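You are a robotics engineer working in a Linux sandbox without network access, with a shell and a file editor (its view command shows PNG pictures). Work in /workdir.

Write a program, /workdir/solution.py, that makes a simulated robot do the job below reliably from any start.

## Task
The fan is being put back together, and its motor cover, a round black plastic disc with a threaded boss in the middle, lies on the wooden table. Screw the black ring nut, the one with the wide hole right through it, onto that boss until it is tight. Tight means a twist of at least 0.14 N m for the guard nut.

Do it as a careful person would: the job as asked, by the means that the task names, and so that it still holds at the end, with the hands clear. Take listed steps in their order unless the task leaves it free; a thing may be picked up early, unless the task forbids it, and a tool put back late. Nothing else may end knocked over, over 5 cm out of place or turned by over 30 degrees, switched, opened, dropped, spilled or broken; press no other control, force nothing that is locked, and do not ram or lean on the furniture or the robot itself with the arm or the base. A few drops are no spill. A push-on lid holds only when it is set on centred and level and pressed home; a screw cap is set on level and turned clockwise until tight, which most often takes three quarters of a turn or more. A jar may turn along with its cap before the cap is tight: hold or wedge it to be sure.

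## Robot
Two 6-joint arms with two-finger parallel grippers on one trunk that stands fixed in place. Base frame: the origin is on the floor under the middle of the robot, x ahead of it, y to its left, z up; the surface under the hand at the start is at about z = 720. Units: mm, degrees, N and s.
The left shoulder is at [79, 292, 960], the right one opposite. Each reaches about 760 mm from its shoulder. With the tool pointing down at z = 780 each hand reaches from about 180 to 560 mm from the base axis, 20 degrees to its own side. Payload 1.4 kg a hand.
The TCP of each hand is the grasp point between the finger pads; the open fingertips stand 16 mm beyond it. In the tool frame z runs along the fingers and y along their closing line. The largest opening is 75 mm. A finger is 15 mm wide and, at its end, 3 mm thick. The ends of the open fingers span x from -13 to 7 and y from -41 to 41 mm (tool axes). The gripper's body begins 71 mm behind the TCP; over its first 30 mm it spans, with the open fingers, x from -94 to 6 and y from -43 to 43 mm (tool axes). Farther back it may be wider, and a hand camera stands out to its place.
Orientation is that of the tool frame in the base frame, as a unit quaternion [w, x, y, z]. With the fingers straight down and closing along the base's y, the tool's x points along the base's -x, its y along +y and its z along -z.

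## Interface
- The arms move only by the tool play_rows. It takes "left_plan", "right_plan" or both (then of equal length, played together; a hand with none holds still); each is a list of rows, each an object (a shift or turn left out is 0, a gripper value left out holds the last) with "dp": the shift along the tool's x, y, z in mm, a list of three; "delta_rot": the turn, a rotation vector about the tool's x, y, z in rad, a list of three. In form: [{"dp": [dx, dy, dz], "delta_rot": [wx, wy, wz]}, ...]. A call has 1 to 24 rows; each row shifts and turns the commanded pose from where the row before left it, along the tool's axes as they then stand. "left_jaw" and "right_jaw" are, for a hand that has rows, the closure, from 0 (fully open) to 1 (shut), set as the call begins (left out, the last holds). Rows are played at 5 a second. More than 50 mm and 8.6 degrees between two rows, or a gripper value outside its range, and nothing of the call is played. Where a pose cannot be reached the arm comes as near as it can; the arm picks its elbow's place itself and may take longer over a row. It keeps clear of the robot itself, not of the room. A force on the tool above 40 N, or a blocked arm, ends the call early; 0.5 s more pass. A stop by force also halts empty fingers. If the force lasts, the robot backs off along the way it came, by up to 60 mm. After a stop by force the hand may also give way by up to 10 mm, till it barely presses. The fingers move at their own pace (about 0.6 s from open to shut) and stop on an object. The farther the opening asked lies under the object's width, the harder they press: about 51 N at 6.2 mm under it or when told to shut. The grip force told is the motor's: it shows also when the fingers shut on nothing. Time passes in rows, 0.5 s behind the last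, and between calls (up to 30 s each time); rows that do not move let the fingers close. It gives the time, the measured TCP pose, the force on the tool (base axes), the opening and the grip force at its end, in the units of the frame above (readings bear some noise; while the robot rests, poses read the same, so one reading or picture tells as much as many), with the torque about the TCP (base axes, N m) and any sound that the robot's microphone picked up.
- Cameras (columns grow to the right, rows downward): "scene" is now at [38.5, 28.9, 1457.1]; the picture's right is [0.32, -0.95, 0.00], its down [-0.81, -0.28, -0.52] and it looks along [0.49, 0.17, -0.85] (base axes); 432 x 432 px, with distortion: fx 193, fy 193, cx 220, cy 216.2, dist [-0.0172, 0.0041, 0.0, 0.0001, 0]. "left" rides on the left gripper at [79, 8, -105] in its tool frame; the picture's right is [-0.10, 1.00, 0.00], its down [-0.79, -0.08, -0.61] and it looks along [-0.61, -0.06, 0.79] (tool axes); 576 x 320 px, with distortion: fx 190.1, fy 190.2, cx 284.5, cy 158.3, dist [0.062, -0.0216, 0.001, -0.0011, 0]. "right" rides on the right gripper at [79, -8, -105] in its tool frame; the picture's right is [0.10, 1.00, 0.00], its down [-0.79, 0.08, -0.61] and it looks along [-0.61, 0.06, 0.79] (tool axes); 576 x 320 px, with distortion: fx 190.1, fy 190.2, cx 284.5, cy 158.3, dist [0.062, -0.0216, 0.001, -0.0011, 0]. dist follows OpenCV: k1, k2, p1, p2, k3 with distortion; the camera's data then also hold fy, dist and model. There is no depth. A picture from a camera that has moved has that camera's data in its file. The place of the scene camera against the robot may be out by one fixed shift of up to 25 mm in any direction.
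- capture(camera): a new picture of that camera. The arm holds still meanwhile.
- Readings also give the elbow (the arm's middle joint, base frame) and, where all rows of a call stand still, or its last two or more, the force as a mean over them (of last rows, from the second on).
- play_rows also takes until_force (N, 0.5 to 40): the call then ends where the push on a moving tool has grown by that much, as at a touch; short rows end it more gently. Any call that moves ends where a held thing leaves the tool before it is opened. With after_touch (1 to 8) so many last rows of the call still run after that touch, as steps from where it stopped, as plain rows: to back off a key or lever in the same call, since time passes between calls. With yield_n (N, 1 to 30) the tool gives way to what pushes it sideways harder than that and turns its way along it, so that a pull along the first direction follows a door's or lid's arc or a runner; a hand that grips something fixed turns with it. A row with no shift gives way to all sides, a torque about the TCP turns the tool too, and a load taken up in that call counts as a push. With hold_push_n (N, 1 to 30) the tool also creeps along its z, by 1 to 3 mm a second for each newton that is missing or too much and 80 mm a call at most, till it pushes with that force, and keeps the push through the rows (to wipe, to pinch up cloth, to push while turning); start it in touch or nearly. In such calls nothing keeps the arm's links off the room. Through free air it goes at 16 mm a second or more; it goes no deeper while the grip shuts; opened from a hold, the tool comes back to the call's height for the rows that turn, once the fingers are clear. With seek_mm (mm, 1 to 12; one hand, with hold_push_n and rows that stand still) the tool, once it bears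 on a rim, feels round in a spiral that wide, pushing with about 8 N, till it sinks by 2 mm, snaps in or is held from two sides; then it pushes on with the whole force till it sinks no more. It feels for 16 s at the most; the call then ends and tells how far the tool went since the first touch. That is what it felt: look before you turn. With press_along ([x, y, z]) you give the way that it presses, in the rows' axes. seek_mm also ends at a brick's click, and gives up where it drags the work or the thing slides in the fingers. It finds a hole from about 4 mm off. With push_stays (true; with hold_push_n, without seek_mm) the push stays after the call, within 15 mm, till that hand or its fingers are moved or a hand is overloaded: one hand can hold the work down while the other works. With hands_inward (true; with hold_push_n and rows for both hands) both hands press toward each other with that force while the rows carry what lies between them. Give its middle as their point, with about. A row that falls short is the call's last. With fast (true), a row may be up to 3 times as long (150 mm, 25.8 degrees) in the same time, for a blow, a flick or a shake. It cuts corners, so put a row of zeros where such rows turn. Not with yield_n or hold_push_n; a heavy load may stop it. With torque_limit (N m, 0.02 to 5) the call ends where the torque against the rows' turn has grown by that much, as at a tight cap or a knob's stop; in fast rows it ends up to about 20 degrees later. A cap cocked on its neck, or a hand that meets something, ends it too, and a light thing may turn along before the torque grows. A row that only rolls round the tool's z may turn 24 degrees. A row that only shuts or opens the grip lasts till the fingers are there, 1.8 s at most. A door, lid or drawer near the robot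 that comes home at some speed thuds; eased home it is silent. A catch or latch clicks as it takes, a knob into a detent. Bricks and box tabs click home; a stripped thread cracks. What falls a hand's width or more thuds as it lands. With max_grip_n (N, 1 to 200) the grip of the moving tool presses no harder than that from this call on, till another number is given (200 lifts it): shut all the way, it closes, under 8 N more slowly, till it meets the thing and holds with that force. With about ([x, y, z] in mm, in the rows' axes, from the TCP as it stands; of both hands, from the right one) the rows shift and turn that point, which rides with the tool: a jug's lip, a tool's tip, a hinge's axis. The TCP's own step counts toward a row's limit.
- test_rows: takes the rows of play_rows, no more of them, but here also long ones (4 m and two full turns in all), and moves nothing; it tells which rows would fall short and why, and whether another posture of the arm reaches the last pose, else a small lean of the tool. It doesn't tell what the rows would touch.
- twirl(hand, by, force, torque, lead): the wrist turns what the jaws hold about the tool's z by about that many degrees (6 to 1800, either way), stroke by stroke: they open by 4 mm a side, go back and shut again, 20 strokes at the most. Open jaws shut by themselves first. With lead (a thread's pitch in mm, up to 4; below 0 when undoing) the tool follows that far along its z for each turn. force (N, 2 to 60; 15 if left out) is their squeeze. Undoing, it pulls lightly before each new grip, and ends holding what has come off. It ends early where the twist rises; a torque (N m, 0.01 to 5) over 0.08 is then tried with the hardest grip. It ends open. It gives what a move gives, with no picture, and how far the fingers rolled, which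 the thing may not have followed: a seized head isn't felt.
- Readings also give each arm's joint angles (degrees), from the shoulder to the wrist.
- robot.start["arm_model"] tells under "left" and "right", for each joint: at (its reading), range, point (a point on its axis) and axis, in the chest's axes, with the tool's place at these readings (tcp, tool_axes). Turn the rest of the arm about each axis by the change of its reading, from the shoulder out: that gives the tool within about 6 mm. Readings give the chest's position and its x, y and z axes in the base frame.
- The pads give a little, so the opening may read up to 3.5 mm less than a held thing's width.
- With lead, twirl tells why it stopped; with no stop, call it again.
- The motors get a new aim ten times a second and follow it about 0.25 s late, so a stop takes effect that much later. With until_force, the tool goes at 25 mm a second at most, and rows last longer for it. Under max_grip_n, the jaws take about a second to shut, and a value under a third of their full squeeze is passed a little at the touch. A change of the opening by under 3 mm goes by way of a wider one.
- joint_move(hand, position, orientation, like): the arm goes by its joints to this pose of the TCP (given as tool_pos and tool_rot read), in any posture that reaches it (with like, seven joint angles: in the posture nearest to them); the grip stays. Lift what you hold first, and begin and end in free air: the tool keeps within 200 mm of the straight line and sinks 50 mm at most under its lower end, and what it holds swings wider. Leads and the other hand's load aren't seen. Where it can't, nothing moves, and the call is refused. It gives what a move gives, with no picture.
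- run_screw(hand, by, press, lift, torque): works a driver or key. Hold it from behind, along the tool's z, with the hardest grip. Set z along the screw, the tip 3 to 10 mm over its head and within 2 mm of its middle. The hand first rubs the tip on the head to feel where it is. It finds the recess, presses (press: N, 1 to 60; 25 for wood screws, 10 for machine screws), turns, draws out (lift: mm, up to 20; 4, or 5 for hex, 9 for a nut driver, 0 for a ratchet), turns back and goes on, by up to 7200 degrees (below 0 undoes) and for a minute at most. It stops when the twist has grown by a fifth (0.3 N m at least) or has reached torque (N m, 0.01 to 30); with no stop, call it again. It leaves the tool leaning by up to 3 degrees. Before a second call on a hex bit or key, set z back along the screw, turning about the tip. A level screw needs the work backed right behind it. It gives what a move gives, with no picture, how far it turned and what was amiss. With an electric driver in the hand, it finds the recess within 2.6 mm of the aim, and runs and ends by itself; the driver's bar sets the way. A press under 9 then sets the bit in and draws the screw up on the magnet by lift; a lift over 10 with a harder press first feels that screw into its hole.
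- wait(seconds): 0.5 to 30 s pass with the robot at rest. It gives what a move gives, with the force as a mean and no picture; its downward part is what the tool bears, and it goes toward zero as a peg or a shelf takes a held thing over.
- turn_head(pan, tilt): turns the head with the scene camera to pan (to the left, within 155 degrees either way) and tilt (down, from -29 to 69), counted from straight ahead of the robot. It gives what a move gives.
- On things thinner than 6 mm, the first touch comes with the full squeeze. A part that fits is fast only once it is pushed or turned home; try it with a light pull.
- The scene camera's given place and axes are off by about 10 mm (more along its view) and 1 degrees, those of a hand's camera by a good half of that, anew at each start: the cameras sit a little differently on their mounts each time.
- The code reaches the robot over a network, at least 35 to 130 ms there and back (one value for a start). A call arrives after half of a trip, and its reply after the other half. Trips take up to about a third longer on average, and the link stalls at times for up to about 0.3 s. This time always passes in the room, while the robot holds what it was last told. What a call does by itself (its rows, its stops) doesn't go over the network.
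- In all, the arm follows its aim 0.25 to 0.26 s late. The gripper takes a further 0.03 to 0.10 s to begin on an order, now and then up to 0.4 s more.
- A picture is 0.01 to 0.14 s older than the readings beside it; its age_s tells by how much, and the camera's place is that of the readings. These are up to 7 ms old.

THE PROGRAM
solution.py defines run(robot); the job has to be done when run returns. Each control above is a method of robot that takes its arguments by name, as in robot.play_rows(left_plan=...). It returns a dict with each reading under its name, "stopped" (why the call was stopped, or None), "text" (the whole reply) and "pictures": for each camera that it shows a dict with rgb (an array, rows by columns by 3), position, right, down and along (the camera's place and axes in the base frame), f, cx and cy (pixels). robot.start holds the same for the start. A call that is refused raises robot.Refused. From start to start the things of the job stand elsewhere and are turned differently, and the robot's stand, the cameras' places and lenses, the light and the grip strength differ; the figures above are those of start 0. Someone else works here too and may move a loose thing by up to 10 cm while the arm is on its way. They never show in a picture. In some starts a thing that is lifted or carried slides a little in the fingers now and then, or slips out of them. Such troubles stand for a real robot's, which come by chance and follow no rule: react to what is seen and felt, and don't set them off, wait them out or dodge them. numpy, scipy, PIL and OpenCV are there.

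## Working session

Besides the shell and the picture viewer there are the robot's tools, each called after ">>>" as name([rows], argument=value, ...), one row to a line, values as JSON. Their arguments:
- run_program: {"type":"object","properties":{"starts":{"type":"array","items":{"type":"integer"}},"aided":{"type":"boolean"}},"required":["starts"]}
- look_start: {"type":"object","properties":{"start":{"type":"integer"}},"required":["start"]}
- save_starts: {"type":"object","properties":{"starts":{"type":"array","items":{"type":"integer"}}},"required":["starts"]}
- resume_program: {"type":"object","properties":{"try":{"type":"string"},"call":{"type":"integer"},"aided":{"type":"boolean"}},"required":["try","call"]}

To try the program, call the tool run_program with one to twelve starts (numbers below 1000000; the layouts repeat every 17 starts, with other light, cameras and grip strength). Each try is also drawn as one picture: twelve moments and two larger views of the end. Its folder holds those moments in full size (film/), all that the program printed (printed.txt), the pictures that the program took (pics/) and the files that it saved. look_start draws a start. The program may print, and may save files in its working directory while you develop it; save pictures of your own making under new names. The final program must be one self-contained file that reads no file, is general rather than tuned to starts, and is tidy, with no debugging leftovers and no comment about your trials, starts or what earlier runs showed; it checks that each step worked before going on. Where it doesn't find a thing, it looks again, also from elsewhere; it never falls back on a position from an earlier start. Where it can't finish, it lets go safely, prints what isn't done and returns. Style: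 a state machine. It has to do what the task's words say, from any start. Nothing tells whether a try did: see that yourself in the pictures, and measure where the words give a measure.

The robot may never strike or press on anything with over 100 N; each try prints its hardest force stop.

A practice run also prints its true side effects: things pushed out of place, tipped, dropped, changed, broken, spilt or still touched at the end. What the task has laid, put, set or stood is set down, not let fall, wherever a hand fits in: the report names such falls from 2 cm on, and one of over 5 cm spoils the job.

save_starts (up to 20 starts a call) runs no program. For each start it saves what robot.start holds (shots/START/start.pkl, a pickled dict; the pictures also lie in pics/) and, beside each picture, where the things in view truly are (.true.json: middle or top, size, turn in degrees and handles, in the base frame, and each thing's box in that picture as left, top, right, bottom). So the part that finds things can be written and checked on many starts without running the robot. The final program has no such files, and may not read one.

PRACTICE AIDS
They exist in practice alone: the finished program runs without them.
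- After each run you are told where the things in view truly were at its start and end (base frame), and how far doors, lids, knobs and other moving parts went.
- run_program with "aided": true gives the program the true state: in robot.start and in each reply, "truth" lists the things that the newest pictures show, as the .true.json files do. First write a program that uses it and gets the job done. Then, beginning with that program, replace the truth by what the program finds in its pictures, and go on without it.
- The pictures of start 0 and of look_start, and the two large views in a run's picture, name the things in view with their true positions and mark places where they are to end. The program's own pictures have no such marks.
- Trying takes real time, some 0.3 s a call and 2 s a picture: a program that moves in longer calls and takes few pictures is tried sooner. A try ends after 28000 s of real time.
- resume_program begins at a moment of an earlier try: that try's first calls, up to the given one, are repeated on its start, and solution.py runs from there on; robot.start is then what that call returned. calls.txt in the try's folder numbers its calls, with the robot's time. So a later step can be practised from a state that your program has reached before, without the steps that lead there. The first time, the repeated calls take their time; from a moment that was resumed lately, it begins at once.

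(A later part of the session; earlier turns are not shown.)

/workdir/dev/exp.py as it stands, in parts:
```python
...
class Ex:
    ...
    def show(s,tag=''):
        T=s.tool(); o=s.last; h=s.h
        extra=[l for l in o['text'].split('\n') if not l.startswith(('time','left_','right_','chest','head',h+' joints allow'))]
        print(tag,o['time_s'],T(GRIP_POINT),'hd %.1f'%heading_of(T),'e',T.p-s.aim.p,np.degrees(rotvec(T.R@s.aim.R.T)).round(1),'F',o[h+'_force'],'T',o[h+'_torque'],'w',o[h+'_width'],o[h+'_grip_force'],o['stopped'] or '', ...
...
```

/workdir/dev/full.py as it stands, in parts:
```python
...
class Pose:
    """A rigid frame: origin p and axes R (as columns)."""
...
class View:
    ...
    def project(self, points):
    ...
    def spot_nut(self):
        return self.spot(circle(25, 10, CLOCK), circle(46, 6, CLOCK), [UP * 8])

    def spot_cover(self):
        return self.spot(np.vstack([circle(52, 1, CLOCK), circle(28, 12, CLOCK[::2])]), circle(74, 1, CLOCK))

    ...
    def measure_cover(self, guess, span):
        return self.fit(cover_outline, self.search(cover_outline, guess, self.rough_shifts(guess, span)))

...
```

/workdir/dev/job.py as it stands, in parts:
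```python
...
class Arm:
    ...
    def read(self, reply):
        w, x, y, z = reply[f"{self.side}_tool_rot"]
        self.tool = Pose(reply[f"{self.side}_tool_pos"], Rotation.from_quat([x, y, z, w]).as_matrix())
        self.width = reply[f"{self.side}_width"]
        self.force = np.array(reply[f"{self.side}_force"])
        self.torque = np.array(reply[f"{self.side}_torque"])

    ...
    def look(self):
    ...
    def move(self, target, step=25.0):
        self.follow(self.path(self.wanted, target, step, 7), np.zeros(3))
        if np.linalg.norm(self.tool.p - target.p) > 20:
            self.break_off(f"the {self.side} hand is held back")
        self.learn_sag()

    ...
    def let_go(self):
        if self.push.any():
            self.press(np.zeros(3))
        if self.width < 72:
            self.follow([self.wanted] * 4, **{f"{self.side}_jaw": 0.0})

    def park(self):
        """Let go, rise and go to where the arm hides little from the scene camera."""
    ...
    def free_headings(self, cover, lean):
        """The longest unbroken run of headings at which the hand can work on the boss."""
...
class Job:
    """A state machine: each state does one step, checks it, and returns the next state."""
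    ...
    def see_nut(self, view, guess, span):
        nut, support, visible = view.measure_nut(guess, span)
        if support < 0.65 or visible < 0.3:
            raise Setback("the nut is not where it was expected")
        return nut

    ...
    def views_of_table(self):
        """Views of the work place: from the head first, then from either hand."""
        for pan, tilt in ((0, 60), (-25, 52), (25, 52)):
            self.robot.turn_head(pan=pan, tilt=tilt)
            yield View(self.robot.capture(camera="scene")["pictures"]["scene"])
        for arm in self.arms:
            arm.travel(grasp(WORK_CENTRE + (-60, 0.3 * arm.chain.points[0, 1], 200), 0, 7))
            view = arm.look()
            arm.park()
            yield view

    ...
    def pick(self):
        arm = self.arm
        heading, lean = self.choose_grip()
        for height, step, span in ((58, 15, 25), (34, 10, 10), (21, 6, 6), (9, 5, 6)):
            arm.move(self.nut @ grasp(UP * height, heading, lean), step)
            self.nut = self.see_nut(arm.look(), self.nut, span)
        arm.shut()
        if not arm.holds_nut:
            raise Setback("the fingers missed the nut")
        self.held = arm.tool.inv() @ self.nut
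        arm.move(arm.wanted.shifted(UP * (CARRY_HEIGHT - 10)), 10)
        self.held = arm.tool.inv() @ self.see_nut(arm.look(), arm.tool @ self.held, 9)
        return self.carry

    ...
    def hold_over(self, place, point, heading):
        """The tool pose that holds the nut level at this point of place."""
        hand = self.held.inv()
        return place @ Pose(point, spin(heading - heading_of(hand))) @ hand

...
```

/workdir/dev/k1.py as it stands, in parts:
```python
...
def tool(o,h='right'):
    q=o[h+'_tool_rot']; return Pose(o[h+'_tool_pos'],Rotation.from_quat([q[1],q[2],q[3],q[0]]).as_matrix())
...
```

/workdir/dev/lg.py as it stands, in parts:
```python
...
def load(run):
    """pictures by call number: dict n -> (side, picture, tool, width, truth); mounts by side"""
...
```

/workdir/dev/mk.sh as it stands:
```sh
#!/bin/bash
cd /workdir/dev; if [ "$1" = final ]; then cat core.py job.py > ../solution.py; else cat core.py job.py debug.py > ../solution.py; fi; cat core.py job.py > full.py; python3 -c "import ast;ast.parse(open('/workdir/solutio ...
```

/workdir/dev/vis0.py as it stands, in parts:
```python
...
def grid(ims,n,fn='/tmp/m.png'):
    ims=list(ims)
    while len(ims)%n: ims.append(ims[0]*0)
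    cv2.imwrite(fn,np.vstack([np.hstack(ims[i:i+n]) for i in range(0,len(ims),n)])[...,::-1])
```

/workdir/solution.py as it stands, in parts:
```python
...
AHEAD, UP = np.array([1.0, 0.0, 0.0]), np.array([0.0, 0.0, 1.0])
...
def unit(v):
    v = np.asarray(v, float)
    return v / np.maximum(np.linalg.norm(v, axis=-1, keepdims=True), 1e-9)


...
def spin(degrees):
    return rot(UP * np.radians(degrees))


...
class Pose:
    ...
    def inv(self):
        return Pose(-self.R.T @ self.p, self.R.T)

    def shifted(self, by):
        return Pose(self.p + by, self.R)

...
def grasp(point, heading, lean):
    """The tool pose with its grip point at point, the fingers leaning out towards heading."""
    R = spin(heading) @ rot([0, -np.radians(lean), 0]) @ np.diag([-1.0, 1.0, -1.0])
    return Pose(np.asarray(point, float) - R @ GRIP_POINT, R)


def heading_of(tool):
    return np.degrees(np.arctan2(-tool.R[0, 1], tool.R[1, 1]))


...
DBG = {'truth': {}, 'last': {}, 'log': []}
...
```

```bash
cd /workdir; for d in runs/01[3589]_* ; do echo -n "$(basename $d):$(grep -c ' nut \[' $d/printed.txt) "; done; echo; for s in 55 57; do grep -v '^ *$' runs/020_start$s/printed.txt | awk '/== set_level/{exit} 1' | tail -21 | cut -c1-170; done
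```

```text
013_start1:6 013_start13:20 013_start2:6 013_start3:20 013_start4:6 013_start5:6 013_start6:6 013_start7:6 013_start8:6 013_start9:6 015_start10:6 015_start11:6 015_start12:6 015_start13:6 015_start14:7 015_start15:6 015_start16:6 015_start17:6 015_start18:6 015_start19:13 015_start2:12 015_start3:6 018_start20:6 018_start21:6 018_start22:6 018_start23:6 018_start24:6 018_start25:6 018_start26:6 018_start27:6 018_start28:6 018_start29:6 018_start30:6 018_start31:6 019_start34:6 019_start35:6 019_start36:12 019_start37:6 019_start40:7 019_start44:6 019_start45:6 019_start46:6 019_start47:6 019_start48:6 019_start49:6 019_start50:6 
   #57 mv r 24.3 [566.  -68.7 731.6] hd 18 e [1.5 1.9 3.2] [ 0.4 -0.5  0. ] F [-3.2, -1.8, 3.0] Tz 0.01 w 58.7
   #58 mv r 25.7 [558.4 -72.5 743.1] hd 18 e [ -5.8  -1.8 -12.2] [-0.4  1.3 -0.1] F [7.6, 3.3, -3.2] Tz -0.01 w 58.7
   #59 nut [556.8 -73.1 731.5] [2.1 1.3] h19 s0.78 v0.88 grip [ 1.4  0.  12.4] lean 20.3 roll -0.2 
== carry right 25.7 cpu 1
   free right 20 [ 39.1 159.1]
   #83 mv r 29.9 [395.8 -32.  769.6] hd 99 e [ 0.6 -0.3  1.3] [-0.1 -0.1 -0. ] F [3.3, 1.2, -1.7] Tz -0.03 w 58.7
   #84 cover [304.4 -13.7 719.6] [ 0.7 -0.2] h-0 s1.00 v0.57 NUT [ 91.4 -19.   39.5] [-0.5  0.9] h100 
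   #84 nut [396.3 -32.6 757. ] [0.  0.5] h99 s1.00 v0.73 grip [ 1.   0.  12.7] lean 19.9 roll 0.0 
   #85 mv r 31.1 [367.2 -26.1 774.1] hd 99 e [0.8 0.3 0.5] [-0.  -0.   0.1] F [3.2, 1.2, -1.6] Tz 0.02 w 58.7
   #86 cover [305.1 -12.6 719.9] [ 0.6 -0.3] h-0 s1.00 v0.61 NUT [ 61.9 -13.8  42.3] [-0.1 -0. ] h99 
   #87 mv r 33.0 [306.7 -13.3 775.8] hd 99 e [ 1.2 -1.3  1.2] [-0.1 -0.  -0.1] F [3.6, 2.3, -1.6] Tz 0.04 w 58.7
   #88 cover [306.3 -10.3 720.7] [ 0.1 -0.4] h-0 s1.00 v0.71 NUT [ 1.  -3.3 42.6] [ 0.4 -0. ] h99 
== hook_on right 33.0 cpu 2
   #93 mv r 34.6 [305.7  -4.5 773.7] hd 89 e [-0.1  0.4  0.6] [ 0.3 -0.2  0.2] F [-2.3, -3.3, 0.3] Tz 0.04 w 58.7
   #94 cover [306.5 -11.6 720.8] [0.3 0.4] h-0 s1.00 v0.62 NUT [-0.4  4.4 40.7] [-1.7  6.7] h89 
   #95 mv r 35.8 [306.2  -6.  770.2] hd 89 e [ 0.2 -0.3  0. ] [-0.1  0.  -0.2] F [-2.1, -2.4, 1.0] Tz 0.03 w 58.7
   #96 cover [306.4 -11.5 720.8] [0.4 0.1] h-0 s0.99 v0.67 NUT [-0.1  3.  37.3] [-1.3  8.1] h89 
   #97 mv r 37.4 [306.   -6.2 763.2] hd 89 e [ 0.1 -0.5 -1. ] [ 0.1 -0.  -0.3] F [-0.7, -1.6, 2.8] Tz -0.04 w 58.7
   #98 cover [307.1 -12.3 720.7] [ 0.5 -0. ] h-0 s0.98 v0.66 NUT [-0.8  3.7 30.4] [-1.3  7.8] h89 
   #99 mv r 39.8 [306.3 -12.5 758.6] hd 109 e [-1.1  1.2 -3.5] [ 0.   0.6 -0.1] F [-2.9, -1.5, 0.5] Tz -0.04 w 58.7
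   #100 cover [306.4 -14.5 720.8] [ 0.7 -0.2] h-0 s1.00 v0.70 NUT [ 0.3 -0.2 25.9] [-0.9  7.9] h109 
   #48 mv l 28.5 [567.4  -5.3 741.2] hd -45 e [ 2.3 -0.8  5.8] [-0.2 -0.5  0.1] F [-1.7, 0.2, 0.8] Tz 0.01 w 58.8
   #49 mv l 29.9 [567.1  -4.7 765.9] hd -45 e [ 2.1 -0.2  3.5] [-0.1 -0.3 -0.1] F [-0.8, -0.7, -2.1] Tz 0.02 w 58.8
   #50 nut [567.4  -6.  753.5] [-0.9  3.3] h15 s1.00 v0.87 grip [-0.1  0.  13. ] lean 29.7 roll -0.0 
== carry left 29.9 cpu 2
   free left 30 [-128.7   71.3]
   #72 mv l 34.6 [537.3  19.3 776.5] hd -29 e [ 0.  -0.7  1.5] [ 0.  -0.2  0.1] F [5.6, -1.5, -1.8] Tz -0.04 w 58.8
   #73 cover [467.9  73.9 722.3] [-0.7  2.6] h-0 s1.00 v0.35 NUT [ 70.1 -58.1  38.7] [-0.3  0.3] h32 
   #73 nut [537.5  18.  763.9] [-0.9  3.1] h32 s1.00 v0.88 grip [-0.2  0.  13. ] lean 29.6 roll 0.1 
   #74 mv l 36.1 [515.4  34.8 780.7] hd -29 e [ 0.5 -0.7  1. ] [-0.3  0.1 -0. ] F [5.1, -3.2, -1.1] Tz 0.0 w 58.8
   #75 cover [469.3  76.2 723.1] [-0.3  2.9] h-0 s1.00 v0.44 NUT [ 46.6 -44.7  43. ] [-0.5 -0.1] h32 
   #76 mv l 38.1 [468.3  79.  778.6] hd -29 e [-0.6 -0.1  0.5] [-0.2 -0.1 -0. ] F [2.6, -2.0, -1.5] Tz 0.01 w 58.8
   #77 cover [469.8  77.2 724.1] [-0.6  3.2] h-0 s1.00 v0.68 NUT [-0.6 -1.4 41.9] [ 0.1 -0.2] h31 
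== hook_on left 38.1 cpu 2
   #82 mv l 40.4 [473.5  78.6 778.3] hd -39 e [0.1 0.6 1.1] [ 0.1 -0.4  0.1] F [-5.8, -0.2, 0.3] Tz 0.06 w 58.8
   #83 cover [468.9  77.2 722.8] [-0.3  3.1] h-0 s1.00 v0.58 NUT [ 3.5 -1.2 42.9] [ 6.3 -3.9] h22 
   #84 mv l 41.8 [473.9  76.8 774.4] hd -39 e [ 1.2 -0.9  1.5] [-0.2 -0.3  0.1] F [-3.8, 1.1, 0.8] Tz 0.06 w 58.8
   #85 cover [468.6  76.8 722.6] [-0.3  3.1] h-0 s1.00 v0.58 NUT [ 4.  -2.5 39. ] [ 6.6 -3.6] h21 
   #86 mv l 43.8 [470.2  77.7 765.6] hd -39 e [-2.1  0.6 -1. ] [ 0.3  0.5 -0.3] F [1.7, -0.2, 2.0] Tz -0.02 w 58.8
   #87 cover [468.1  76.2 722.6] [-0.5  3.2] h-0 s0.99 v0.73 NUT [ 0.8 -0.9 30.4] [ 7.5 -4.2] h21 
   #88 mv l 46.4 [464.5  80.1 762.7] hd -19 e [-1.   0.5 -1.7] [ 0.1  0.2 -0.2] F [2.3, -1.9, -1.2] Tz -0.06 w 58.8
   #89 cover [463.4  78.5 722.5] [-0.6  3.1] h-0 s1.00 v0.76 NUT [ 0.1  0.1 27.4] [ 7.2 -4. ] h41 
```

```bash
cd /workdir/dev; python3 - <<'E'
s=open('job.py').read()
def rep(a,b):
    global s
    assert s.count(a)==1,(a,s.count(a)); s=s.replace(a,b)
rep('''        self.held = arm.tool.inv() @ self.see_nut(arm.look(), arm.tool @ self.held, 9)
''','''        view = arm.look()
        self.held = arm.tool.inv() @ self.see_nut(view, arm.tool @ self.held, 9)
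''')
open('job.py','w').write(s)
E
./mk.sh; cat > drop.py <<'E'
import os
START = int(__import__('re').findall(r'\d+', os.getcwd())[-1]) if False else None
def _drop(self):
    arm = self.arm
    rng = np.random.default_rng(int(abs(self.robot.start['pictures']['scene']['rgb'].astype(int).sum())))
    print('CWD', os.getcwd())
    heading = heading_of(self.cover.inv() @ arm.tool)
    key = round(DBG['truth']['motor cover']['yaw'])
    d = {-25: 2, 156: 4, 63: 7, -73: 12, 19: 18, 129: 25, -17: 33, -35: 42, 96: 52, 56: 64, -41: 78, -144: 3}
    d = d[min(d, key=lambda k: abs(k - key))]
    way = unit(self.cover.inv()(self.nut.p) * (1, 1, 0)) if d > 8 else spin(heading) @ AHEAD
    for _ in range(2): arm.move(self.hold_over(self.cover, way * d + UP * 41, heading), 10)
    arm.let_go(); self.held = None
    self.robot.wait(seconds=1)
    arm.look(); print('DROP', d, DBG['truth']['guard nut'], DBG['truth']['motor cover'])
    arm.move(arm.wanted.shifted(UP * 30), 10)
    for lean, h in ((14, 105), (30, 62)):
        hs = arm.free_headings(self.cover, lean)
        for hd in (hs[0], np.mean(hs), hs[-1]):
            arm.move(self.cover @ grasp(UP * h, hd, lean)); arm.look()
    arm.park(); self.robot.capture(camera='scene')
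Job.hook_on = _drop
Job.recover = lambda s: None
E
cat drop.py >> ../solution.py
```

```text
(no output)
```

>>> run_program(starts=[68,71,72,73,76,77,78,79,80,81,83,84], aided=true)

```text
start 68: the program ran to its end; ended at 83 s after 160 calls; force stops 0; side effects: none; picture: runs/021_start68/film.png
truly, at the start (base frame, mm): motor cover middle [328.0, -1.0, 736.0], turned -25.0 degrees; steel parts dish middle [502.0, 177.0, 733.0], turned -45.0 degrees; spinner nut middle [445.0, 262.0, 733.0], turned -45.0 degrees; grease brush middle [307.0, 307.0, 724.0], turned -45.0 degrees; guard nut middle [530.0, -35.0, 728.0], turned -45.0 degrees; small oil cup middle [262.0, 403.0, 734.0], turned -45.0 degrees; rim ring clip middle [325.0, 515.0, 727.0], turned to 80.0 degrees (shut 0.0, open 80.0); right table drawer middle [608.0, -166.0, 611.0], slid to 0.0 (shut 0.0, open 300.0)
truly, at the end (base frame, mm): motor cover middle [328.0, -1.0, 736.0], turned -25.0 degrees; grease brush middle [307.0, 307.0, 724.0], turned -45.0 degrees; small oil cup middle [262.0, 403.0, 734.0], turned -45.0 degrees; spinner nut middle [445.0, 262.0, 733.0], turned -45.0 degrees; rim ring clip middle [325.0, 515.0, 727.0], turned to 80.0 degrees (shut 0.0, open 80.0); steel parts dish middle [502.0, 177.0, 733.0], turned -45.0 degrees; guard nut middle [330.0, 4.0, 753.0], turned -13.0 degrees; left table drawer middle [286.0, 155.0, 611.0], slid to 0.0 (shut 0.0, open 300.0)
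truly, parts that move: rim ring clip turns from 0 (shut) to 80 (open) degrees: 80 at the start, 80 to 80 on the way, 80 at the end; right table drawer slides from 0 (shut) to 300 (open) mm: 0 at the start, 0 to 0 on the way, 0 at the end; left table drawer slides from 0 (shut) to 300 (open) mm: 0 at the start, 0 to 0 on the way, 0 at the end

start 71: the program ran to its end; ended at 82 s after 151 calls; force stops 0; side effects: none; picture: runs/021_start71/film.png
truly, at the start (base frame, mm): motor cover middle [339.0, 87.0, 736.0], turned 156.0 degrees; grease brush middle [343.0, 272.0, 724.0], turned -45.0 degrees; spinner nut middle [481.0, 226.0, 733.0], turned -45.0 degrees; small oil cup middle [297.0, 368.0, 734.0], turned -45.0 degrees; steel parts dish middle [537.0, 141.0, 733.0], turned -45.0 degrees; guard nut middle [566.0, -71.0, 728.0], turned -45.0 degrees; left table drawer middle [322.0, 120.0, 611.0], slid to 0.0 (shut 0.0, open 300.0); rim ring clip middle [360.0, 479.0, 727.0], turned to 80.0 degrees (shut 0.0, open 80.0)
truly, at the end (base frame, mm): motor cover middle [339.0, 87.0, 736.0], turned 156.0 degrees; small oil cup middle [297.0, 368.0, 734.0], turned -45.0 degrees; grease brush middle [343.0, 272.0, 724.0], turned -45.0 degrees; guard nut middle [345.0, 96.0, 755.0], turned -13.0 degrees; rim ring clip middle [360.0, 479.0, 727.0], turned to 80.0 degrees (shut 0.0, open 80.0); spinner nut middle [481.0, 226.0, 733.0], turned -45.0 degrees; steel parts dish middle [537.0, 141.0, 733.0], turned -45.0 degrees; left table drawer middle [322.0, 120.0, 611.0], slid to 0.0 (shut 0.0, open 300.0)
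truly, parts that move: left table drawer slides from 0 (shut) to 300 (open) mm: 0 at the start, 0 to 0 on the way, 0 at the end; rim ring clip turns from 0 (shut) to 80 (open) degrees: 80 at the start, 80 to 80 on the way, 80 at the end

start 72: the program ran to its end; ended at 66 s after 156 calls; force stops 0; side effects: none; picture: runs/021_start72/film.png
truly, at the start (base frame, mm): motor cover middle [305.0, -11.0, 736.0], turned 63.0 degrees; grease brush middle [342.0, 272.0, 724.0], turned -45.0 degrees; spinner nut middle [481.0, 226.0, 733.0], turned -45.0 degrees; steel parts dish middle [537.0, 142.0, 733.0], turned -45.0 degrees; small oil cup middle [297.0, 368.0, 734.0], turned -45.0 degrees; left table drawer middle [322.0, 120.0, 611.0], slid to 0.0 (shut 0.0, open 300.0); guard nut middle [566.0, -70.0, 728.0], turned -45.0 degrees; rim ring clip middle [360.0, 480.0, 727.0], turned to 80.0 degrees (shut 0.0, open 80.0)
truly, at the end (base frame, mm): motor cover middle [305.0, -11.0, 736.0], turned 63.0 degrees; small oil cup middle [297.0, 368.0, 734.0], turned -45.0 degrees; grease brush middle [342.0, 272.0, 724.0], turned -45.0 degrees; rim ring clip middle [360.0, 480.0, 727.0], turned to 80.0 degrees (shut 0.0, open 80.0); spinner nut middle [481.0, 226.0, 733.0], turned -45.0 degrees; guard nut middle [305.0, 3.0, 754.0], turned 30.0 degrees; steel parts dish middle [537.0, 142.0, 733.0], turned -45.0 degrees; left table drawer middle [322.0, 120.0, 611.0], slid to 0.0 (shut 0.0, open 300.0)
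truly, parts that move: left table drawer slides from 0 (shut) to 300 (open) mm: 0 at the start, 0 to 0 on the way, 0 at the end; rim ring clip turns from 0 (shut) to 80 (open) degrees: 80 at the start, 80 to 80 on the way, 80 at the end; right table drawer slides from 0 (shut) to 300 (open) mm: 0 at the start, 0 to 0 on the way, 0 at the end

start 73: the program ran to its end; ended at 78 s after 158 calls; force stops 0; side effects: none; picture: runs/021_start73/film.png
truly, at the start (base frame, mm): motor cover middle [383.0, -40.0, 736.0], turned -73.0 degrees; grease brush middle [343.0, 272.0, 724.0], turned -45.0 degrees; spinner nut middle [481.0, 226.0, 733.0], turned -45.0 degrees; steel parts dish middle [537.0, 141.0, 733.0], turned -45.0 degrees; left table drawer middle [322.0, 120.0, 611.0], slid to 0.0 (shut 0.0, open 300.0); small oil cup middle [297.0, 368.0, 734.0], turned -45.0 degrees; guard nut middle [566.0, -71.0, 728.0], turned -45.0 degrees; rim ring clip middle [360.0, 479.0, 727.0], turned to 80.0 degrees (shut 0.0, open 80.0)
truly, at the end (base frame, mm): motor cover middle [383.0, -40.0, 736.0], turned -73.0 degrees; small oil cup middle [297.0, 368.0, 734.0], turned -45.0 degrees; grease brush middle [343.0, 272.0, 724.0], turned -45.0 degrees; spinner nut middle [481.0, 226.0, 733.0], turned -45.0 degrees; rim ring clip middle [360.0, 479.0, 727.0], turned to 80.0 degrees (shut 0.0, open 80.0); guard nut middle [396.0, -41.0, 754.0], turned -19.0 degrees; steel parts dish middle [537.0, 141.0, 733.0], turned -45.0 degrees; left table drawer middle [322.0, 120.0, 611.0], slid to 0.0 (shut 0.0, open 300.0)
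truly, parts that move: left table drawer slides from 0 (shut) to 300 (open) mm: 0 at the start, 0 to 0 on the way, 0 at the end; rim ring clip turns from 0 (shut) to 80 (open) degrees: 80 at the start, 80 to 80 on the way, 80 at the end; right table drawer slides from 0 (shut) to 300 (open) mm: 0 at the start, 0 to 0 on the way, 0 at the end

start 76: the program ran to its end; ended at 86 s after 159 calls; force stops 0; side effects: none; picture: runs/021_start76/film.png
truly, at the start (base frame, mm): motor cover middle [425.0, 30.0, 736.0], turned 19.0 degrees; spinner nut middle [481.0, 226.0, 733.0], turned -45.0 degrees; grease brush middle [343.0, 272.0, 724.0], turned -45.0 degrees; steel parts dish middle [537.0, 141.0, 733.0], turned -45.0 degrees; guard nut middle [566.0, -71.0, 728.0], turned -45.0 degrees; small oil cup middle [297.0, 368.0, 734.0], turned -45.0 degrees; right table drawer middle [643.0, -202.0, 611.0], slid to 0.0 (shut 0.0, open 300.0); rim ring clip middle [360.0, 479.0, 727.0], turned to 80.0 degrees (shut 0.0, open 80.0)
truly, at the end (base frame, mm): motor cover middle [425.0, 30.0, 736.0], turned 19.0 degrees; small oil cup middle [297.0, 368.0, 734.0], turned -45.0 degrees; grease brush middle [343.0, 272.0, 724.0], turned -45.0 degrees; spinner nut middle [481.0, 226.0, 733.0], turned -45.0 degrees; rim ring clip middle [360.0, 479.0, 727.0], turned to 80.0 degrees (shut 0.0, open 80.0); steel parts dish middle [537.0, 141.0, 733.0], turned -45.0 degrees; left table drawer middle [322.0, 120.0, 611.0], slid to 0.0 (shut 0.0, open 300.0); guard nut middle [463.0, -11.0, 735.0], turned -6.0 degrees
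truly, parts that move: right table drawer slides from 0 (shut) to 300 (open) mm: 0 at the start, 0 to 0 on the way, 0 at the end; rim ring clip turns from 0 (shut) to 80 (open) degrees: 80 at the start, 80 to 80 on the way, 80 at the end; left table drawer slides from 0 (shut) to 300 (open) mm: 0 at the start, 0 to 0 on the way, 0 at the end

start 77: the program ran to its end; ended at 78 s after 156 calls; force stops 0; side effects: guard nut tipped; picture: runs/021_start77/film.png
truly, at the start (base frame, mm): motor cover middle [362.0, -61.0, 736.0], turned 129.0 degrees; guard nut middle [566.0, -71.0, 728.0], turned -45.0 degrees; grease brush middle [343.0, 272.0, 724.0], turned -45.0 degrees; left table drawer middle [322.0, 120.0, 611.0], slid to 0.0 (shut 0.0, open 300.0); spinner nut middle [481.0, 226.0, 733.0], turned -45.0 degrees; steel parts dish middle [537.0, 141.0, 733.0], turned -45.0 degrees; small oil cup middle [297.0, 368.0, 734.0], turned -45.0 degrees; right table drawer middle [643.0, -202.0, 611.0], slid to 0.0 (shut 0.0, open 300.0)
truly, at the end (base frame, mm): motor cover middle [362.0, -61.0, 736.0], turned 129.0 degrees; small oil cup middle [297.0, 368.0, 734.0], turned -45.0 degrees; grease brush middle [343.0, 272.0, 724.0], turned -45.0 degrees; spinner nut middle [481.0, 226.0, 733.0], turned -45.0 degrees; rim ring clip middle [360.0, 479.0, 727.0], turned to 80.0 degrees (shut 0.0, open 80.0); guard nut middle [394.0, -58.0, 748.0], turned -34.0 degrees; steel parts dish middle [537.0, 141.0, 733.0], turned -45.0 degrees; left table drawer middle [322.0, 120.0, 611.0], slid to 0.0 (shut 0.0, open 300.0)
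truly, parts that move: left table drawer slides from 0 (shut) to 300 (open) mm: 0 at the start, 0 to 0 on the way, 0 at the end; right table drawer slides from 0 (shut) to 300 (open) mm: 0 at the start, 0 to 0 on the way, 0 at the end; rim ring clip turns from 0 (shut) to 80 (open) degrees: 80 at the start, 80 to 80 on the way, 80 at the end

start 78: the program ran to its end; ended at 71 s after 155 calls; force stops 0; side effects: none; picture: runs/021_start78/film.png
truly, at the start (base frame, mm): motor cover middle [298.0, 102.0, 736.0], turned -16.0 degrees; grease brush middle [342.0, 272.0, 724.0], turned -45.0 degrees; spinner nut middle [481.0, 226.0, 733.0], turned -45.0 degrees; small oil cup middle [297.0, 368.0, 734.0], turned -45.0 degrees; guard nut middle [566.0, -70.0, 728.0], turned -45.0 degrees; steel parts dish middle [537.0, 142.0, 733.0], turned -45.0 degrees; left table drawer middle [322.0, 120.0, 611.0], slid to 0.0 (shut 0.0, open 300.0); rim ring clip middle [360.0, 480.0, 727.0], turned to 80.0 degrees (shut 0.0, open 80.0)
truly, at the end (base frame, mm): motor cover middle [298.0, 102.0, 736.0], turned -16.0 degrees; small oil cup middle [297.0, 368.0, 734.0], turned -45.0 degrees; grease brush middle [342.0, 272.0, 724.0], turned -45.0 degrees; rim ring clip middle [360.0, 480.0, 727.0], turned to 80.0 degrees (shut 0.0, open 80.0); spinner nut middle [481.0, 226.0, 733.0], turned -45.0 degrees; guard nut middle [327.0, 78.0, 748.0], turned 46.0 degrees; steel parts dish middle [537.0, 142.0, 733.0], turned -45.0 degrees; left table drawer middle [322.0, 120.0, 611.0], slid to 0.0 (shut 0.0, open 300.0)
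truly, parts that move: left table drawer slides from 0 (shut) to 300 (open) mm: 0 at the start, 0 to 0 on the way, 0 at the end; rim ring clip turns from 0 (shut) to 80 (open) degrees: 80 at the start, 80 to 80 on the way, 80 at the end

start 79: the program ran to its end; ended at 82 s after 149 calls; force stops 0; side effects: none; picture: runs/021_start79/film.png
truly, at the start (base frame, mm): motor cover middle [395.0, 22.0, 736.0], turned -35.0 degrees; spinner nut middle [481.0, 226.0, 733.0], turned -45.0 degrees; grease brush middle [343.0, 272.0, 724.0], turned -45.0 degrees; steel parts dish middle [537.0, 141.0, 733.0], turned -45.0 degrees; small oil cup middle [297.0, 368.0, 734.0], turned -45.0 degrees; left table drawer middle [322.0, 120.0, 611.0], slid to 0.0 (shut 0.0, open 300.0); guard nut middle [566.0, -71.0, 728.0], turned -45.0 degrees; rim ring clip middle [360.0, 479.0, 727.0], turned to 80.0 degrees (shut 0.0, open 80.0)
truly, at the end (base frame, mm): motor cover middle [395.0, 22.0, 736.0], turned -35.0 degrees; small oil cup middle [297.0, 368.0, 734.0], turned -45.0 degrees; grease brush middle [343.0, 272.0, 724.0], turned -45.0 degrees; rim ring clip middle [360.0, 479.0, 727.0], turned to 80.0 degrees (shut 0.0, open 80.0); spinner nut middle [481.0, 226.0, 733.0], turned -45.0 degrees; steel parts dish middle [537.0, 141.0, 733.0], turned -45.0 degrees; left table drawer middle [322.0, 120.0, 611.0], slid to 0.0 (shut 0.0, open 300.0); guard nut middle [441.0, -3.0, 735.0], turned -15.0 degrees
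truly, parts that move: left table drawer slides from 0 (shut) to 300 (open) mm: 0 at the start, 0 to 0 on the way, 0 at the end; rim ring clip turns from 0 (shut) to 80 (open) degrees: 80 at the start, 80 to 80 on the way, 80 at the end; right table drawer slides from 0 (shut) to 300 (open) mm: 0 at the start, 0 to 0 on the way, 0 at the end

start 80: the program ran to its end; ended at 75 s after 138 calls; force stops 0; side effects: none; picture: runs/021_start80/film.png
truly, at the start (base frame, mm): motor cover middle [301.0, 103.0, 736.0], turned 96.0 degrees; guard nut middle [566.0, -71.0, 728.0], turned -45.0 degrees; grease brush middle [343.0, 272.0, 724.0], turned -45.0 degrees; spinner nut middle [481.0, 226.0, 733.0], turned -45.0 degrees; small oil cup middle [297.0, 368.0, 734.0], turned -45.0 degrees; steel parts dish middle [537.0, 141.0, 733.0], turned -45.0 degrees; right table drawer middle [643.0, -202.0, 611.0], slid to 0.0 (shut 0.0, open 300.0); rim ring clip middle [360.0, 479.0, 727.0], turned to 80.0 degrees (shut 0.0, open 80.0)
truly, at the end (base frame, mm): motor cover middle [300.0, 103.0, 736.0], turned 96.0 degrees; small oil cup middle [297.0, 368.0, 734.0], turned -45.0 degrees; grease brush middle [343.0, 272.0, 724.0], turned -45.0 degrees; spinner nut middle [481.0, 226.0, 733.0], turned -45.0 degrees; guard nut middle [353.0, 74.0, 735.0], turned -89.0 degrees; steel parts dish middle [537.0, 141.0, 733.0], turned -45.0 degrees; left table drawer middle [322.0, 120.0, 611.0], slid to 0.0 (shut 0.0, open 300.0)
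truly, parts that move: right table drawer slides from 0 (shut) to 300 (open) mm: 0 at the start, 0 to 0 on the way, 0 at the end; rim ring clip turns from 0 (shut) to 80 (open) degrees: 80 at the start, 80 to 80 on the way, 80 at the end; left table drawer slides from 0 (shut) to 300 (open) mm: 0 at the start, 0 to 0 on the way, 0 at the end

start 81: the program ran to its end; ended at 76 s after 147 calls; force stops 0; side effects: none; picture: runs/021_start81/film.png
truly, at the start (base frame, mm): motor cover middle [370.0, 90.0, 736.0], turned 56.0 degrees; grease brush middle [378.0, 236.0, 724.0], turned -45.0 degrees; small oil cup middle [332.0, 332.0, 734.0], turned -45.0 degrees; spinner nut middle [516.0, 191.0, 733.0], turned -45.0 degrees; steel parts dish middle [573.0, 106.0, 733.0], turned -45.0 degrees; guard nut middle [601.0, -106.0, 728.0], turned -45.0 degrees; left table drawer middle [357.0, 85.0, 611.0], slid to 0.0 (shut 0.0, open 300.0); rim ring clip middle [396.0, 444.0, 727.0], turned to 80.0 degrees (shut 0.0, open 80.0)
truly, at the end (base frame, mm): motor cover middle [370.0, 90.0, 736.0], turned 56.0 degrees; small oil cup middle [332.0, 332.0, 734.0], turned -45.0 degrees; grease brush middle [378.0, 236.0, 724.0], turned -45.0 degrees; rim ring clip middle [396.0, 444.0, 727.0], turned to 80.0 degrees (shut 0.0, open 80.0); spinner nut middle [516.0, 191.0, 733.0], turned -45.0 degrees; guard nut middle [418.0, 47.0, 734.0], turned -5.0 degrees; steel parts dish middle [573.0, 106.0, 733.0], turned -45.0 degrees; left table drawer middle [357.0, 85.0, 611.0], slid to 0.0 (shut 0.0, open 300.0)
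truly, parts that move: left table drawer slides from 0 (shut) to 300 (open) mm: 0 at the start, 0 to 0 on the way, 0 at the end; rim ring clip turns from 0 (shut) to 80 (open) degrees: 80 at the start, 80 to 80 on the way, 80 at the end

start 83: the program ran to its end; ended at 74 s after 156 calls; force stops 0; side effects: none; picture: runs/021_start83/film.png
truly, at the start (base frame, mm): motor cover middle [296.0, 28.0, 736.0], turned -41.0 degrees; grease brush middle [343.0, 272.0, 724.0], turned -45.0 degrees; spinner nut middle [481.0, 226.0, 733.0], turned -45.0 degrees; steel parts dish middle [537.0, 141.0, 733.0], turned -45.0 degrees; small oil cup middle [297.0, 368.0, 734.0], turned -45.0 degrees; left table drawer middle [322.0, 120.0, 611.0], slid to 0.0 (shut 0.0, open 300.0); guard nut middle [566.0, -71.0, 728.0], turned -45.0 degrees; rim ring clip middle [360.0, 479.0, 727.0], turned to 80.0 degrees (shut 0.0, open 80.0)
truly, at the end (base frame, mm): motor cover middle [296.0, 28.0, 736.0], turned -41.0 degrees; small oil cup middle [297.0, 368.0, 734.0], turned -45.0 degrees; grease brush middle [343.0, 272.0, 724.0], turned -45.0 degrees; spinner nut middle [481.0, 226.0, 733.0], turned -45.0 degrees; rim ring clip middle [360.0, 479.0, 727.0], turned to 80.0 degrees (shut 0.0, open 80.0); steel parts dish middle [537.0, 141.0, 733.0], turned -45.0 degrees; guard nut middle [369.0, 5.0, 730.0], turned 50.0 degrees; left table drawer middle [322.0, 120.0, 611.0], slid to 0.0 (shut 0.0, open 300.0)
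truly, parts that move: left table drawer slides from 0 (shut) to 300 (open) mm: 0 at the start, 0 to 0 on the way, 0 at the end; rim ring clip turns from 0 (shut) to 80 (open) degrees: 80 at the start, 80 to 80 on the way, 80 at the end

start 84: the program ran to its end; ended at 86 s after 162 calls; force stops 0; side effects: none; picture: runs/021_start84/film.png
truly, at the start (base frame, mm): motor cover middle [388.0, 18.0, 736.0], turned -144.0 degrees; spinner nut middle [445.0, 262.0, 733.0], turned -45.0 degrees; steel parts dish middle [502.0, 177.0, 733.0], turned -45.0 degrees; grease brush middle [307.0, 307.0, 724.0], turned -45.0 degrees; guard nut middle [530.0, -35.0, 728.0], turned -45.0 degrees; small oil cup middle [262.0, 403.0, 734.0], turned -45.0 degrees; left table drawer middle [286.0, 155.0, 611.0], slid to 0.0 (shut 0.0, open 300.0); rim ring clip middle [325.0, 515.0, 727.0], turned to 80.0 degrees (shut 0.0, open 80.0); right table drawer middle [608.0, -166.0, 611.0], slid to 0.0 (shut 0.0, open 300.0)
truly, at the end (base frame, mm): motor cover middle [388.0, 18.0, 736.0], turned -144.0 degrees; grease brush middle [307.0, 307.0, 724.0], turned -45.0 degrees; small oil cup middle [262.0, 403.0, 734.0], turned -45.0 degrees; spinner nut middle [445.0, 262.0, 733.0], turned -45.0 degrees; rim ring clip middle [325.0, 515.0, 727.0], turned to 80.0 degrees (shut 0.0, open 80.0); steel parts dish middle [502.0, 177.0, 733.0], turned -45.0 degrees; guard nut middle [393.0, 21.0, 753.0], turned -14.0 degrees; left table drawer middle [286.0, 155.0, 611.0], slid to 0.0 (shut 0.0, open 300.0)
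truly, parts that move: left table drawer slides from 0 (shut) to 300 (open) mm: 0 at the start, 0 to 0 on the way, 0 at the end; rim ring clip turns from 0 (shut) to 80 (open) degrees: 80 at the start, 80 to 80 on the way, 80 at the end; right table drawer slides from 0 (shut) to 300 (open) mm: 0 at the start, 0 to 0 on the way, 0 at the end
```

```bash
cd /workdir; grep -h -E "CWD" runs/021*/printed.txt | head -2;  grep -h -E "DROP|Setback" runs/021*/printed.txt | cut -c1-330
```

```text
CWD /workdir/runs/021_start68
CWD /workdir/runs/021_start71
DROP 2 {'name': 'guard nut', 'centre': [330.0, 4.0, 753.0], 'size': [69.0, 61.0, 16.0], 'yaw': -13.0, 'tilt': 28, 'foot_top_z': [729.0, 778.0]} {'name': 'motor cover', 'centre': [328.0, -1.0, 736.0], 'size': [126.0, 126.0, 32.0], 'yaw': -25.0, 'tilt': 0, 'foot_top_z': [720.0, 752.0]}
DROP 4 {'name': 'guard nut', 'centre': [345.0, 96.0, 755.0], 'size': [69.0, 61.0, 16.0], 'yaw': -13.0, 'tilt': 31, 'foot_top_z': [726.0, 783.0]} {'name': 'motor cover', 'centre': [339.0, 87.0, 736.0], 'size': [126.0, 126.0, 32.0], 'yaw': 156.0, 'tilt': 0, 'foot_top_z': [720.0, 752.0]}
DROP 7 {'name': 'guard nut', 'centre': [305.0, 3.0, 754.0], 'size': [69.0, 61.0, 16.0], 'yaw': 30.0, 'tilt': 31, 'foot_top_z': [724.0, 784.0]} {'name': 'motor cover', 'centre': [305.0, -11.0, 736.0], 'size': [126.0, 126.0, 32.0], 'yaw': 63.0, 'tilt': 0, 'foot_top_z': [720.0, 752.0]}
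DROP 12 {'name': 'guard nut', 'centre': [396.0, -41.0, 754.0], 'size': [69.0, 61.0, 16.0], 'yaw': -19.0, 'tilt': 33, 'foot_top_z': [725.0, 783.0]} {'name': 'motor cover', 'centre': [383.0, -40.0, 736.0], 'size': [126.0, 126.0, 32.0], 'yaw': -73.0, 'tilt': 0, 'foot_top_z': [720.0, 752.0]}
DROP 18 {'name': 'guard nut', 'centre': [463.0, -11.0, 735.0], 'size': [69.0, 61.0, 16.0], 'yaw': -6.0, 'tilt': 15, 'foot_top_z': [716.0, 755.0]} {'name': 'motor cover', 'centre': [425.0, 30.0, 736.0], 'size': [126.0, 126.0, 32.0], 'yaw': 19.0, 'tilt': 0, 'foot_top_z': [720.0, 752.0]}
DROP 25 {'name': 'guard nut', 'centre': [394.0, -58.0, 748.0], 'size': [69.0, 61.0, 16.0], 'yaw': -34.0, 'tilt': 38, 'foot_top_z': [714.0, 782.0]} {'name': 'motor cover', 'centre': [362.0, -61.0, 736.0], 'size': [126.0, 126.0, 32.0], 'yaw': 129.0, 'tilt': 0, 'foot_top_z': [720.0, 752.0]}
DROP 33 {'name': 'guard nut', 'centre': [327.0, 78.0, 748.0], 'size': [69.0, 61.0, 16.0], 'yaw': 46.0, 'tilt': 36, 'foot_top_z': [722.0, 773.0]} {'name': 'motor cover', 'centre': [298.0, 102.0, 736.0], 'size': [126.0, 126.0, 32.0], 'yaw': -16.0, 'tilt': 0, 'foot_top_z': [720.0, 752.0]}
DROP 42 {'name': 'guard nut', 'centre': [441.0, -3.0, 735.0], 'size': [69.0, 61.0, 16.0], 'yaw': -15.0, 'tilt': 15, 'foot_top_z': [717.0, 754.0]} {'name': 'motor cover', 'centre': [395.0, 22.0, 736.0], 'size': [126.0, 126.0, 32.0], 'yaw': -35.0, 'tilt': 0, 'foot_top_z': [720.0, 752.0]}
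DROP 52 {'name': 'guard nut', 'centre': [353.0, 74.0, 735.0], 'size': [69.0, 61.0, 16.0], 'yaw': -89.0, 'tilt': 14, 'foot_top_z': [717.0, 752.0]} {'name': 'motor cover', 'centre': [300.0, 103.0, 736.0], 'size': [126.0, 126.0, 32.0], 'yaw': 96.0, 'tilt': 0, 'foot_top_z': [720.0, 752.0]}
DROP 64 {'name': 'guard nut', 'centre': [418.0, 47.0, 734.0], 'size': [69.0, 61.0, 16.0], 'yaw': -5.0, 'tilt': 13, 'foot_top_z': [716.0, 752.0]} {'name': 'motor cover', 'centre': [370.0, 90.0, 736.0], 'size': [126.0, 126.0, 32.0], 'yaw': 56.0, 'tilt': 0, 'foot_top_z': [720.0, 752.0]}
DROP 78 {'name': 'guard nut', 'centre': [369.0, 5.0, 730.0], 'size': [69.0, 61.0, 16.0], 'yaw': 50.0, 'tilt': 4, 'foot_top_z': [719.0, 741.0]} {'name': 'motor cover', 'centre': [296.0, 28.0, 736.0], 'size': [126.0, 126.0, 32.0], 'yaw': -41.0, 'tilt': 0, 'foot_top_z': [720.0, 752.0]}
DROP 3 {'name': 'guard nut', 'centre': [393.0, 21.0, 753.0], 'size': [69.0, 61.0, 16.0], 'yaw': -14.0, 'tilt': 28, 'foot_top_z': [725.0, 782.0]} {'name': 'motor cover', 'centre': [388.0, 18.0, 736.0], 'size': [126.0, 126.0, 32.0], 'yaw': -144.0, 'tilt': 0, 'foot_top_z': [720.0, 752.0]}
```

```bash
cd /workdir/dev; cat > d1.py <<'E'
from lg import *
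import glob
data=[]
for s in (68,84,71,72,73,77,78,79,76,80,81,83):
    v=load('021_start%d'%s); ns=[n for n in sorted(v.out) if v.out[n][0]!='scene'][-6:]
    T=v(ns[0]).truth; views=[]
    for n in ns:
        w=v(n); c,sup,vis=w.measure_cover(Pose(np.array(T['motor cover']['centre'])-UP*16),45); views.append((w,c,sup,vis))
    sc=v(max(v.out)); a,b=sc.spot_cover(),sc.spot_nut()
    print(s,['%.2f'%x[2] for x in views],a and a.p,b and b.p)
    data.append((s,T,views))
pickle.dump(data,open('/tmp/drop.pkl','wb'))
grid([show(vs[k][0],[],vs[k][0].project(vs[k][1].p+UP*15),h,S=S)[:240,:240] for s,T,vs in data for k,h,S in ((1,60,2),(4,60,2))],6)
E
python3 d1.py
```

```text
68 ['0.98', '1.00', '0.99', '0.89', '0.89', '0.88'] [345.   0. 720.] None
84 ['0.97', '1.00', '0.98', '0.91', '0.89', '0.80'] [396.  12. 720.] None
71 ['0.95', '1.00', '0.98', '0.87', '0.48', '0.88'] [336.  78. 720.] None
72 ['0.90', '0.95', '0.91', '0.90', '0.90', '0.88'] [327.  -3. 720.] None
73 ['0.92', '0.91', '1.00', '0.85', '0.85', '0.80'] [372. -21. 720.] None
77 ['0.80', '0.80', '1.00', '0.85', '0.88', '0.81'] [369. -42. 720.] None
78 ['0.80', '0.89', '0.92', '0.75', '0.79', '0.98'] [312. 138. 720.] None
79 ['0.90', '0.92', '0.91', '0.95', '0.78', '0.80'] [396.  21. 720.] None
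76 ['0.86', '0.89', '0.92', '0.84', '0.75', '0.93'] [438.  36. 720.] None
80 ['0.87', '0.89', '0.84', '0.81', '0.88', '0.89'] [312. 126. 720.] None
81 ['0.88', '0.88', '0.93', '0.90', '0.76', '0.78'] [360. 108. 720.] None
83 ['0.86', '0.95', '1.00', '0.83', '0.92', '1.00'] [297.  30. 720.] None
```

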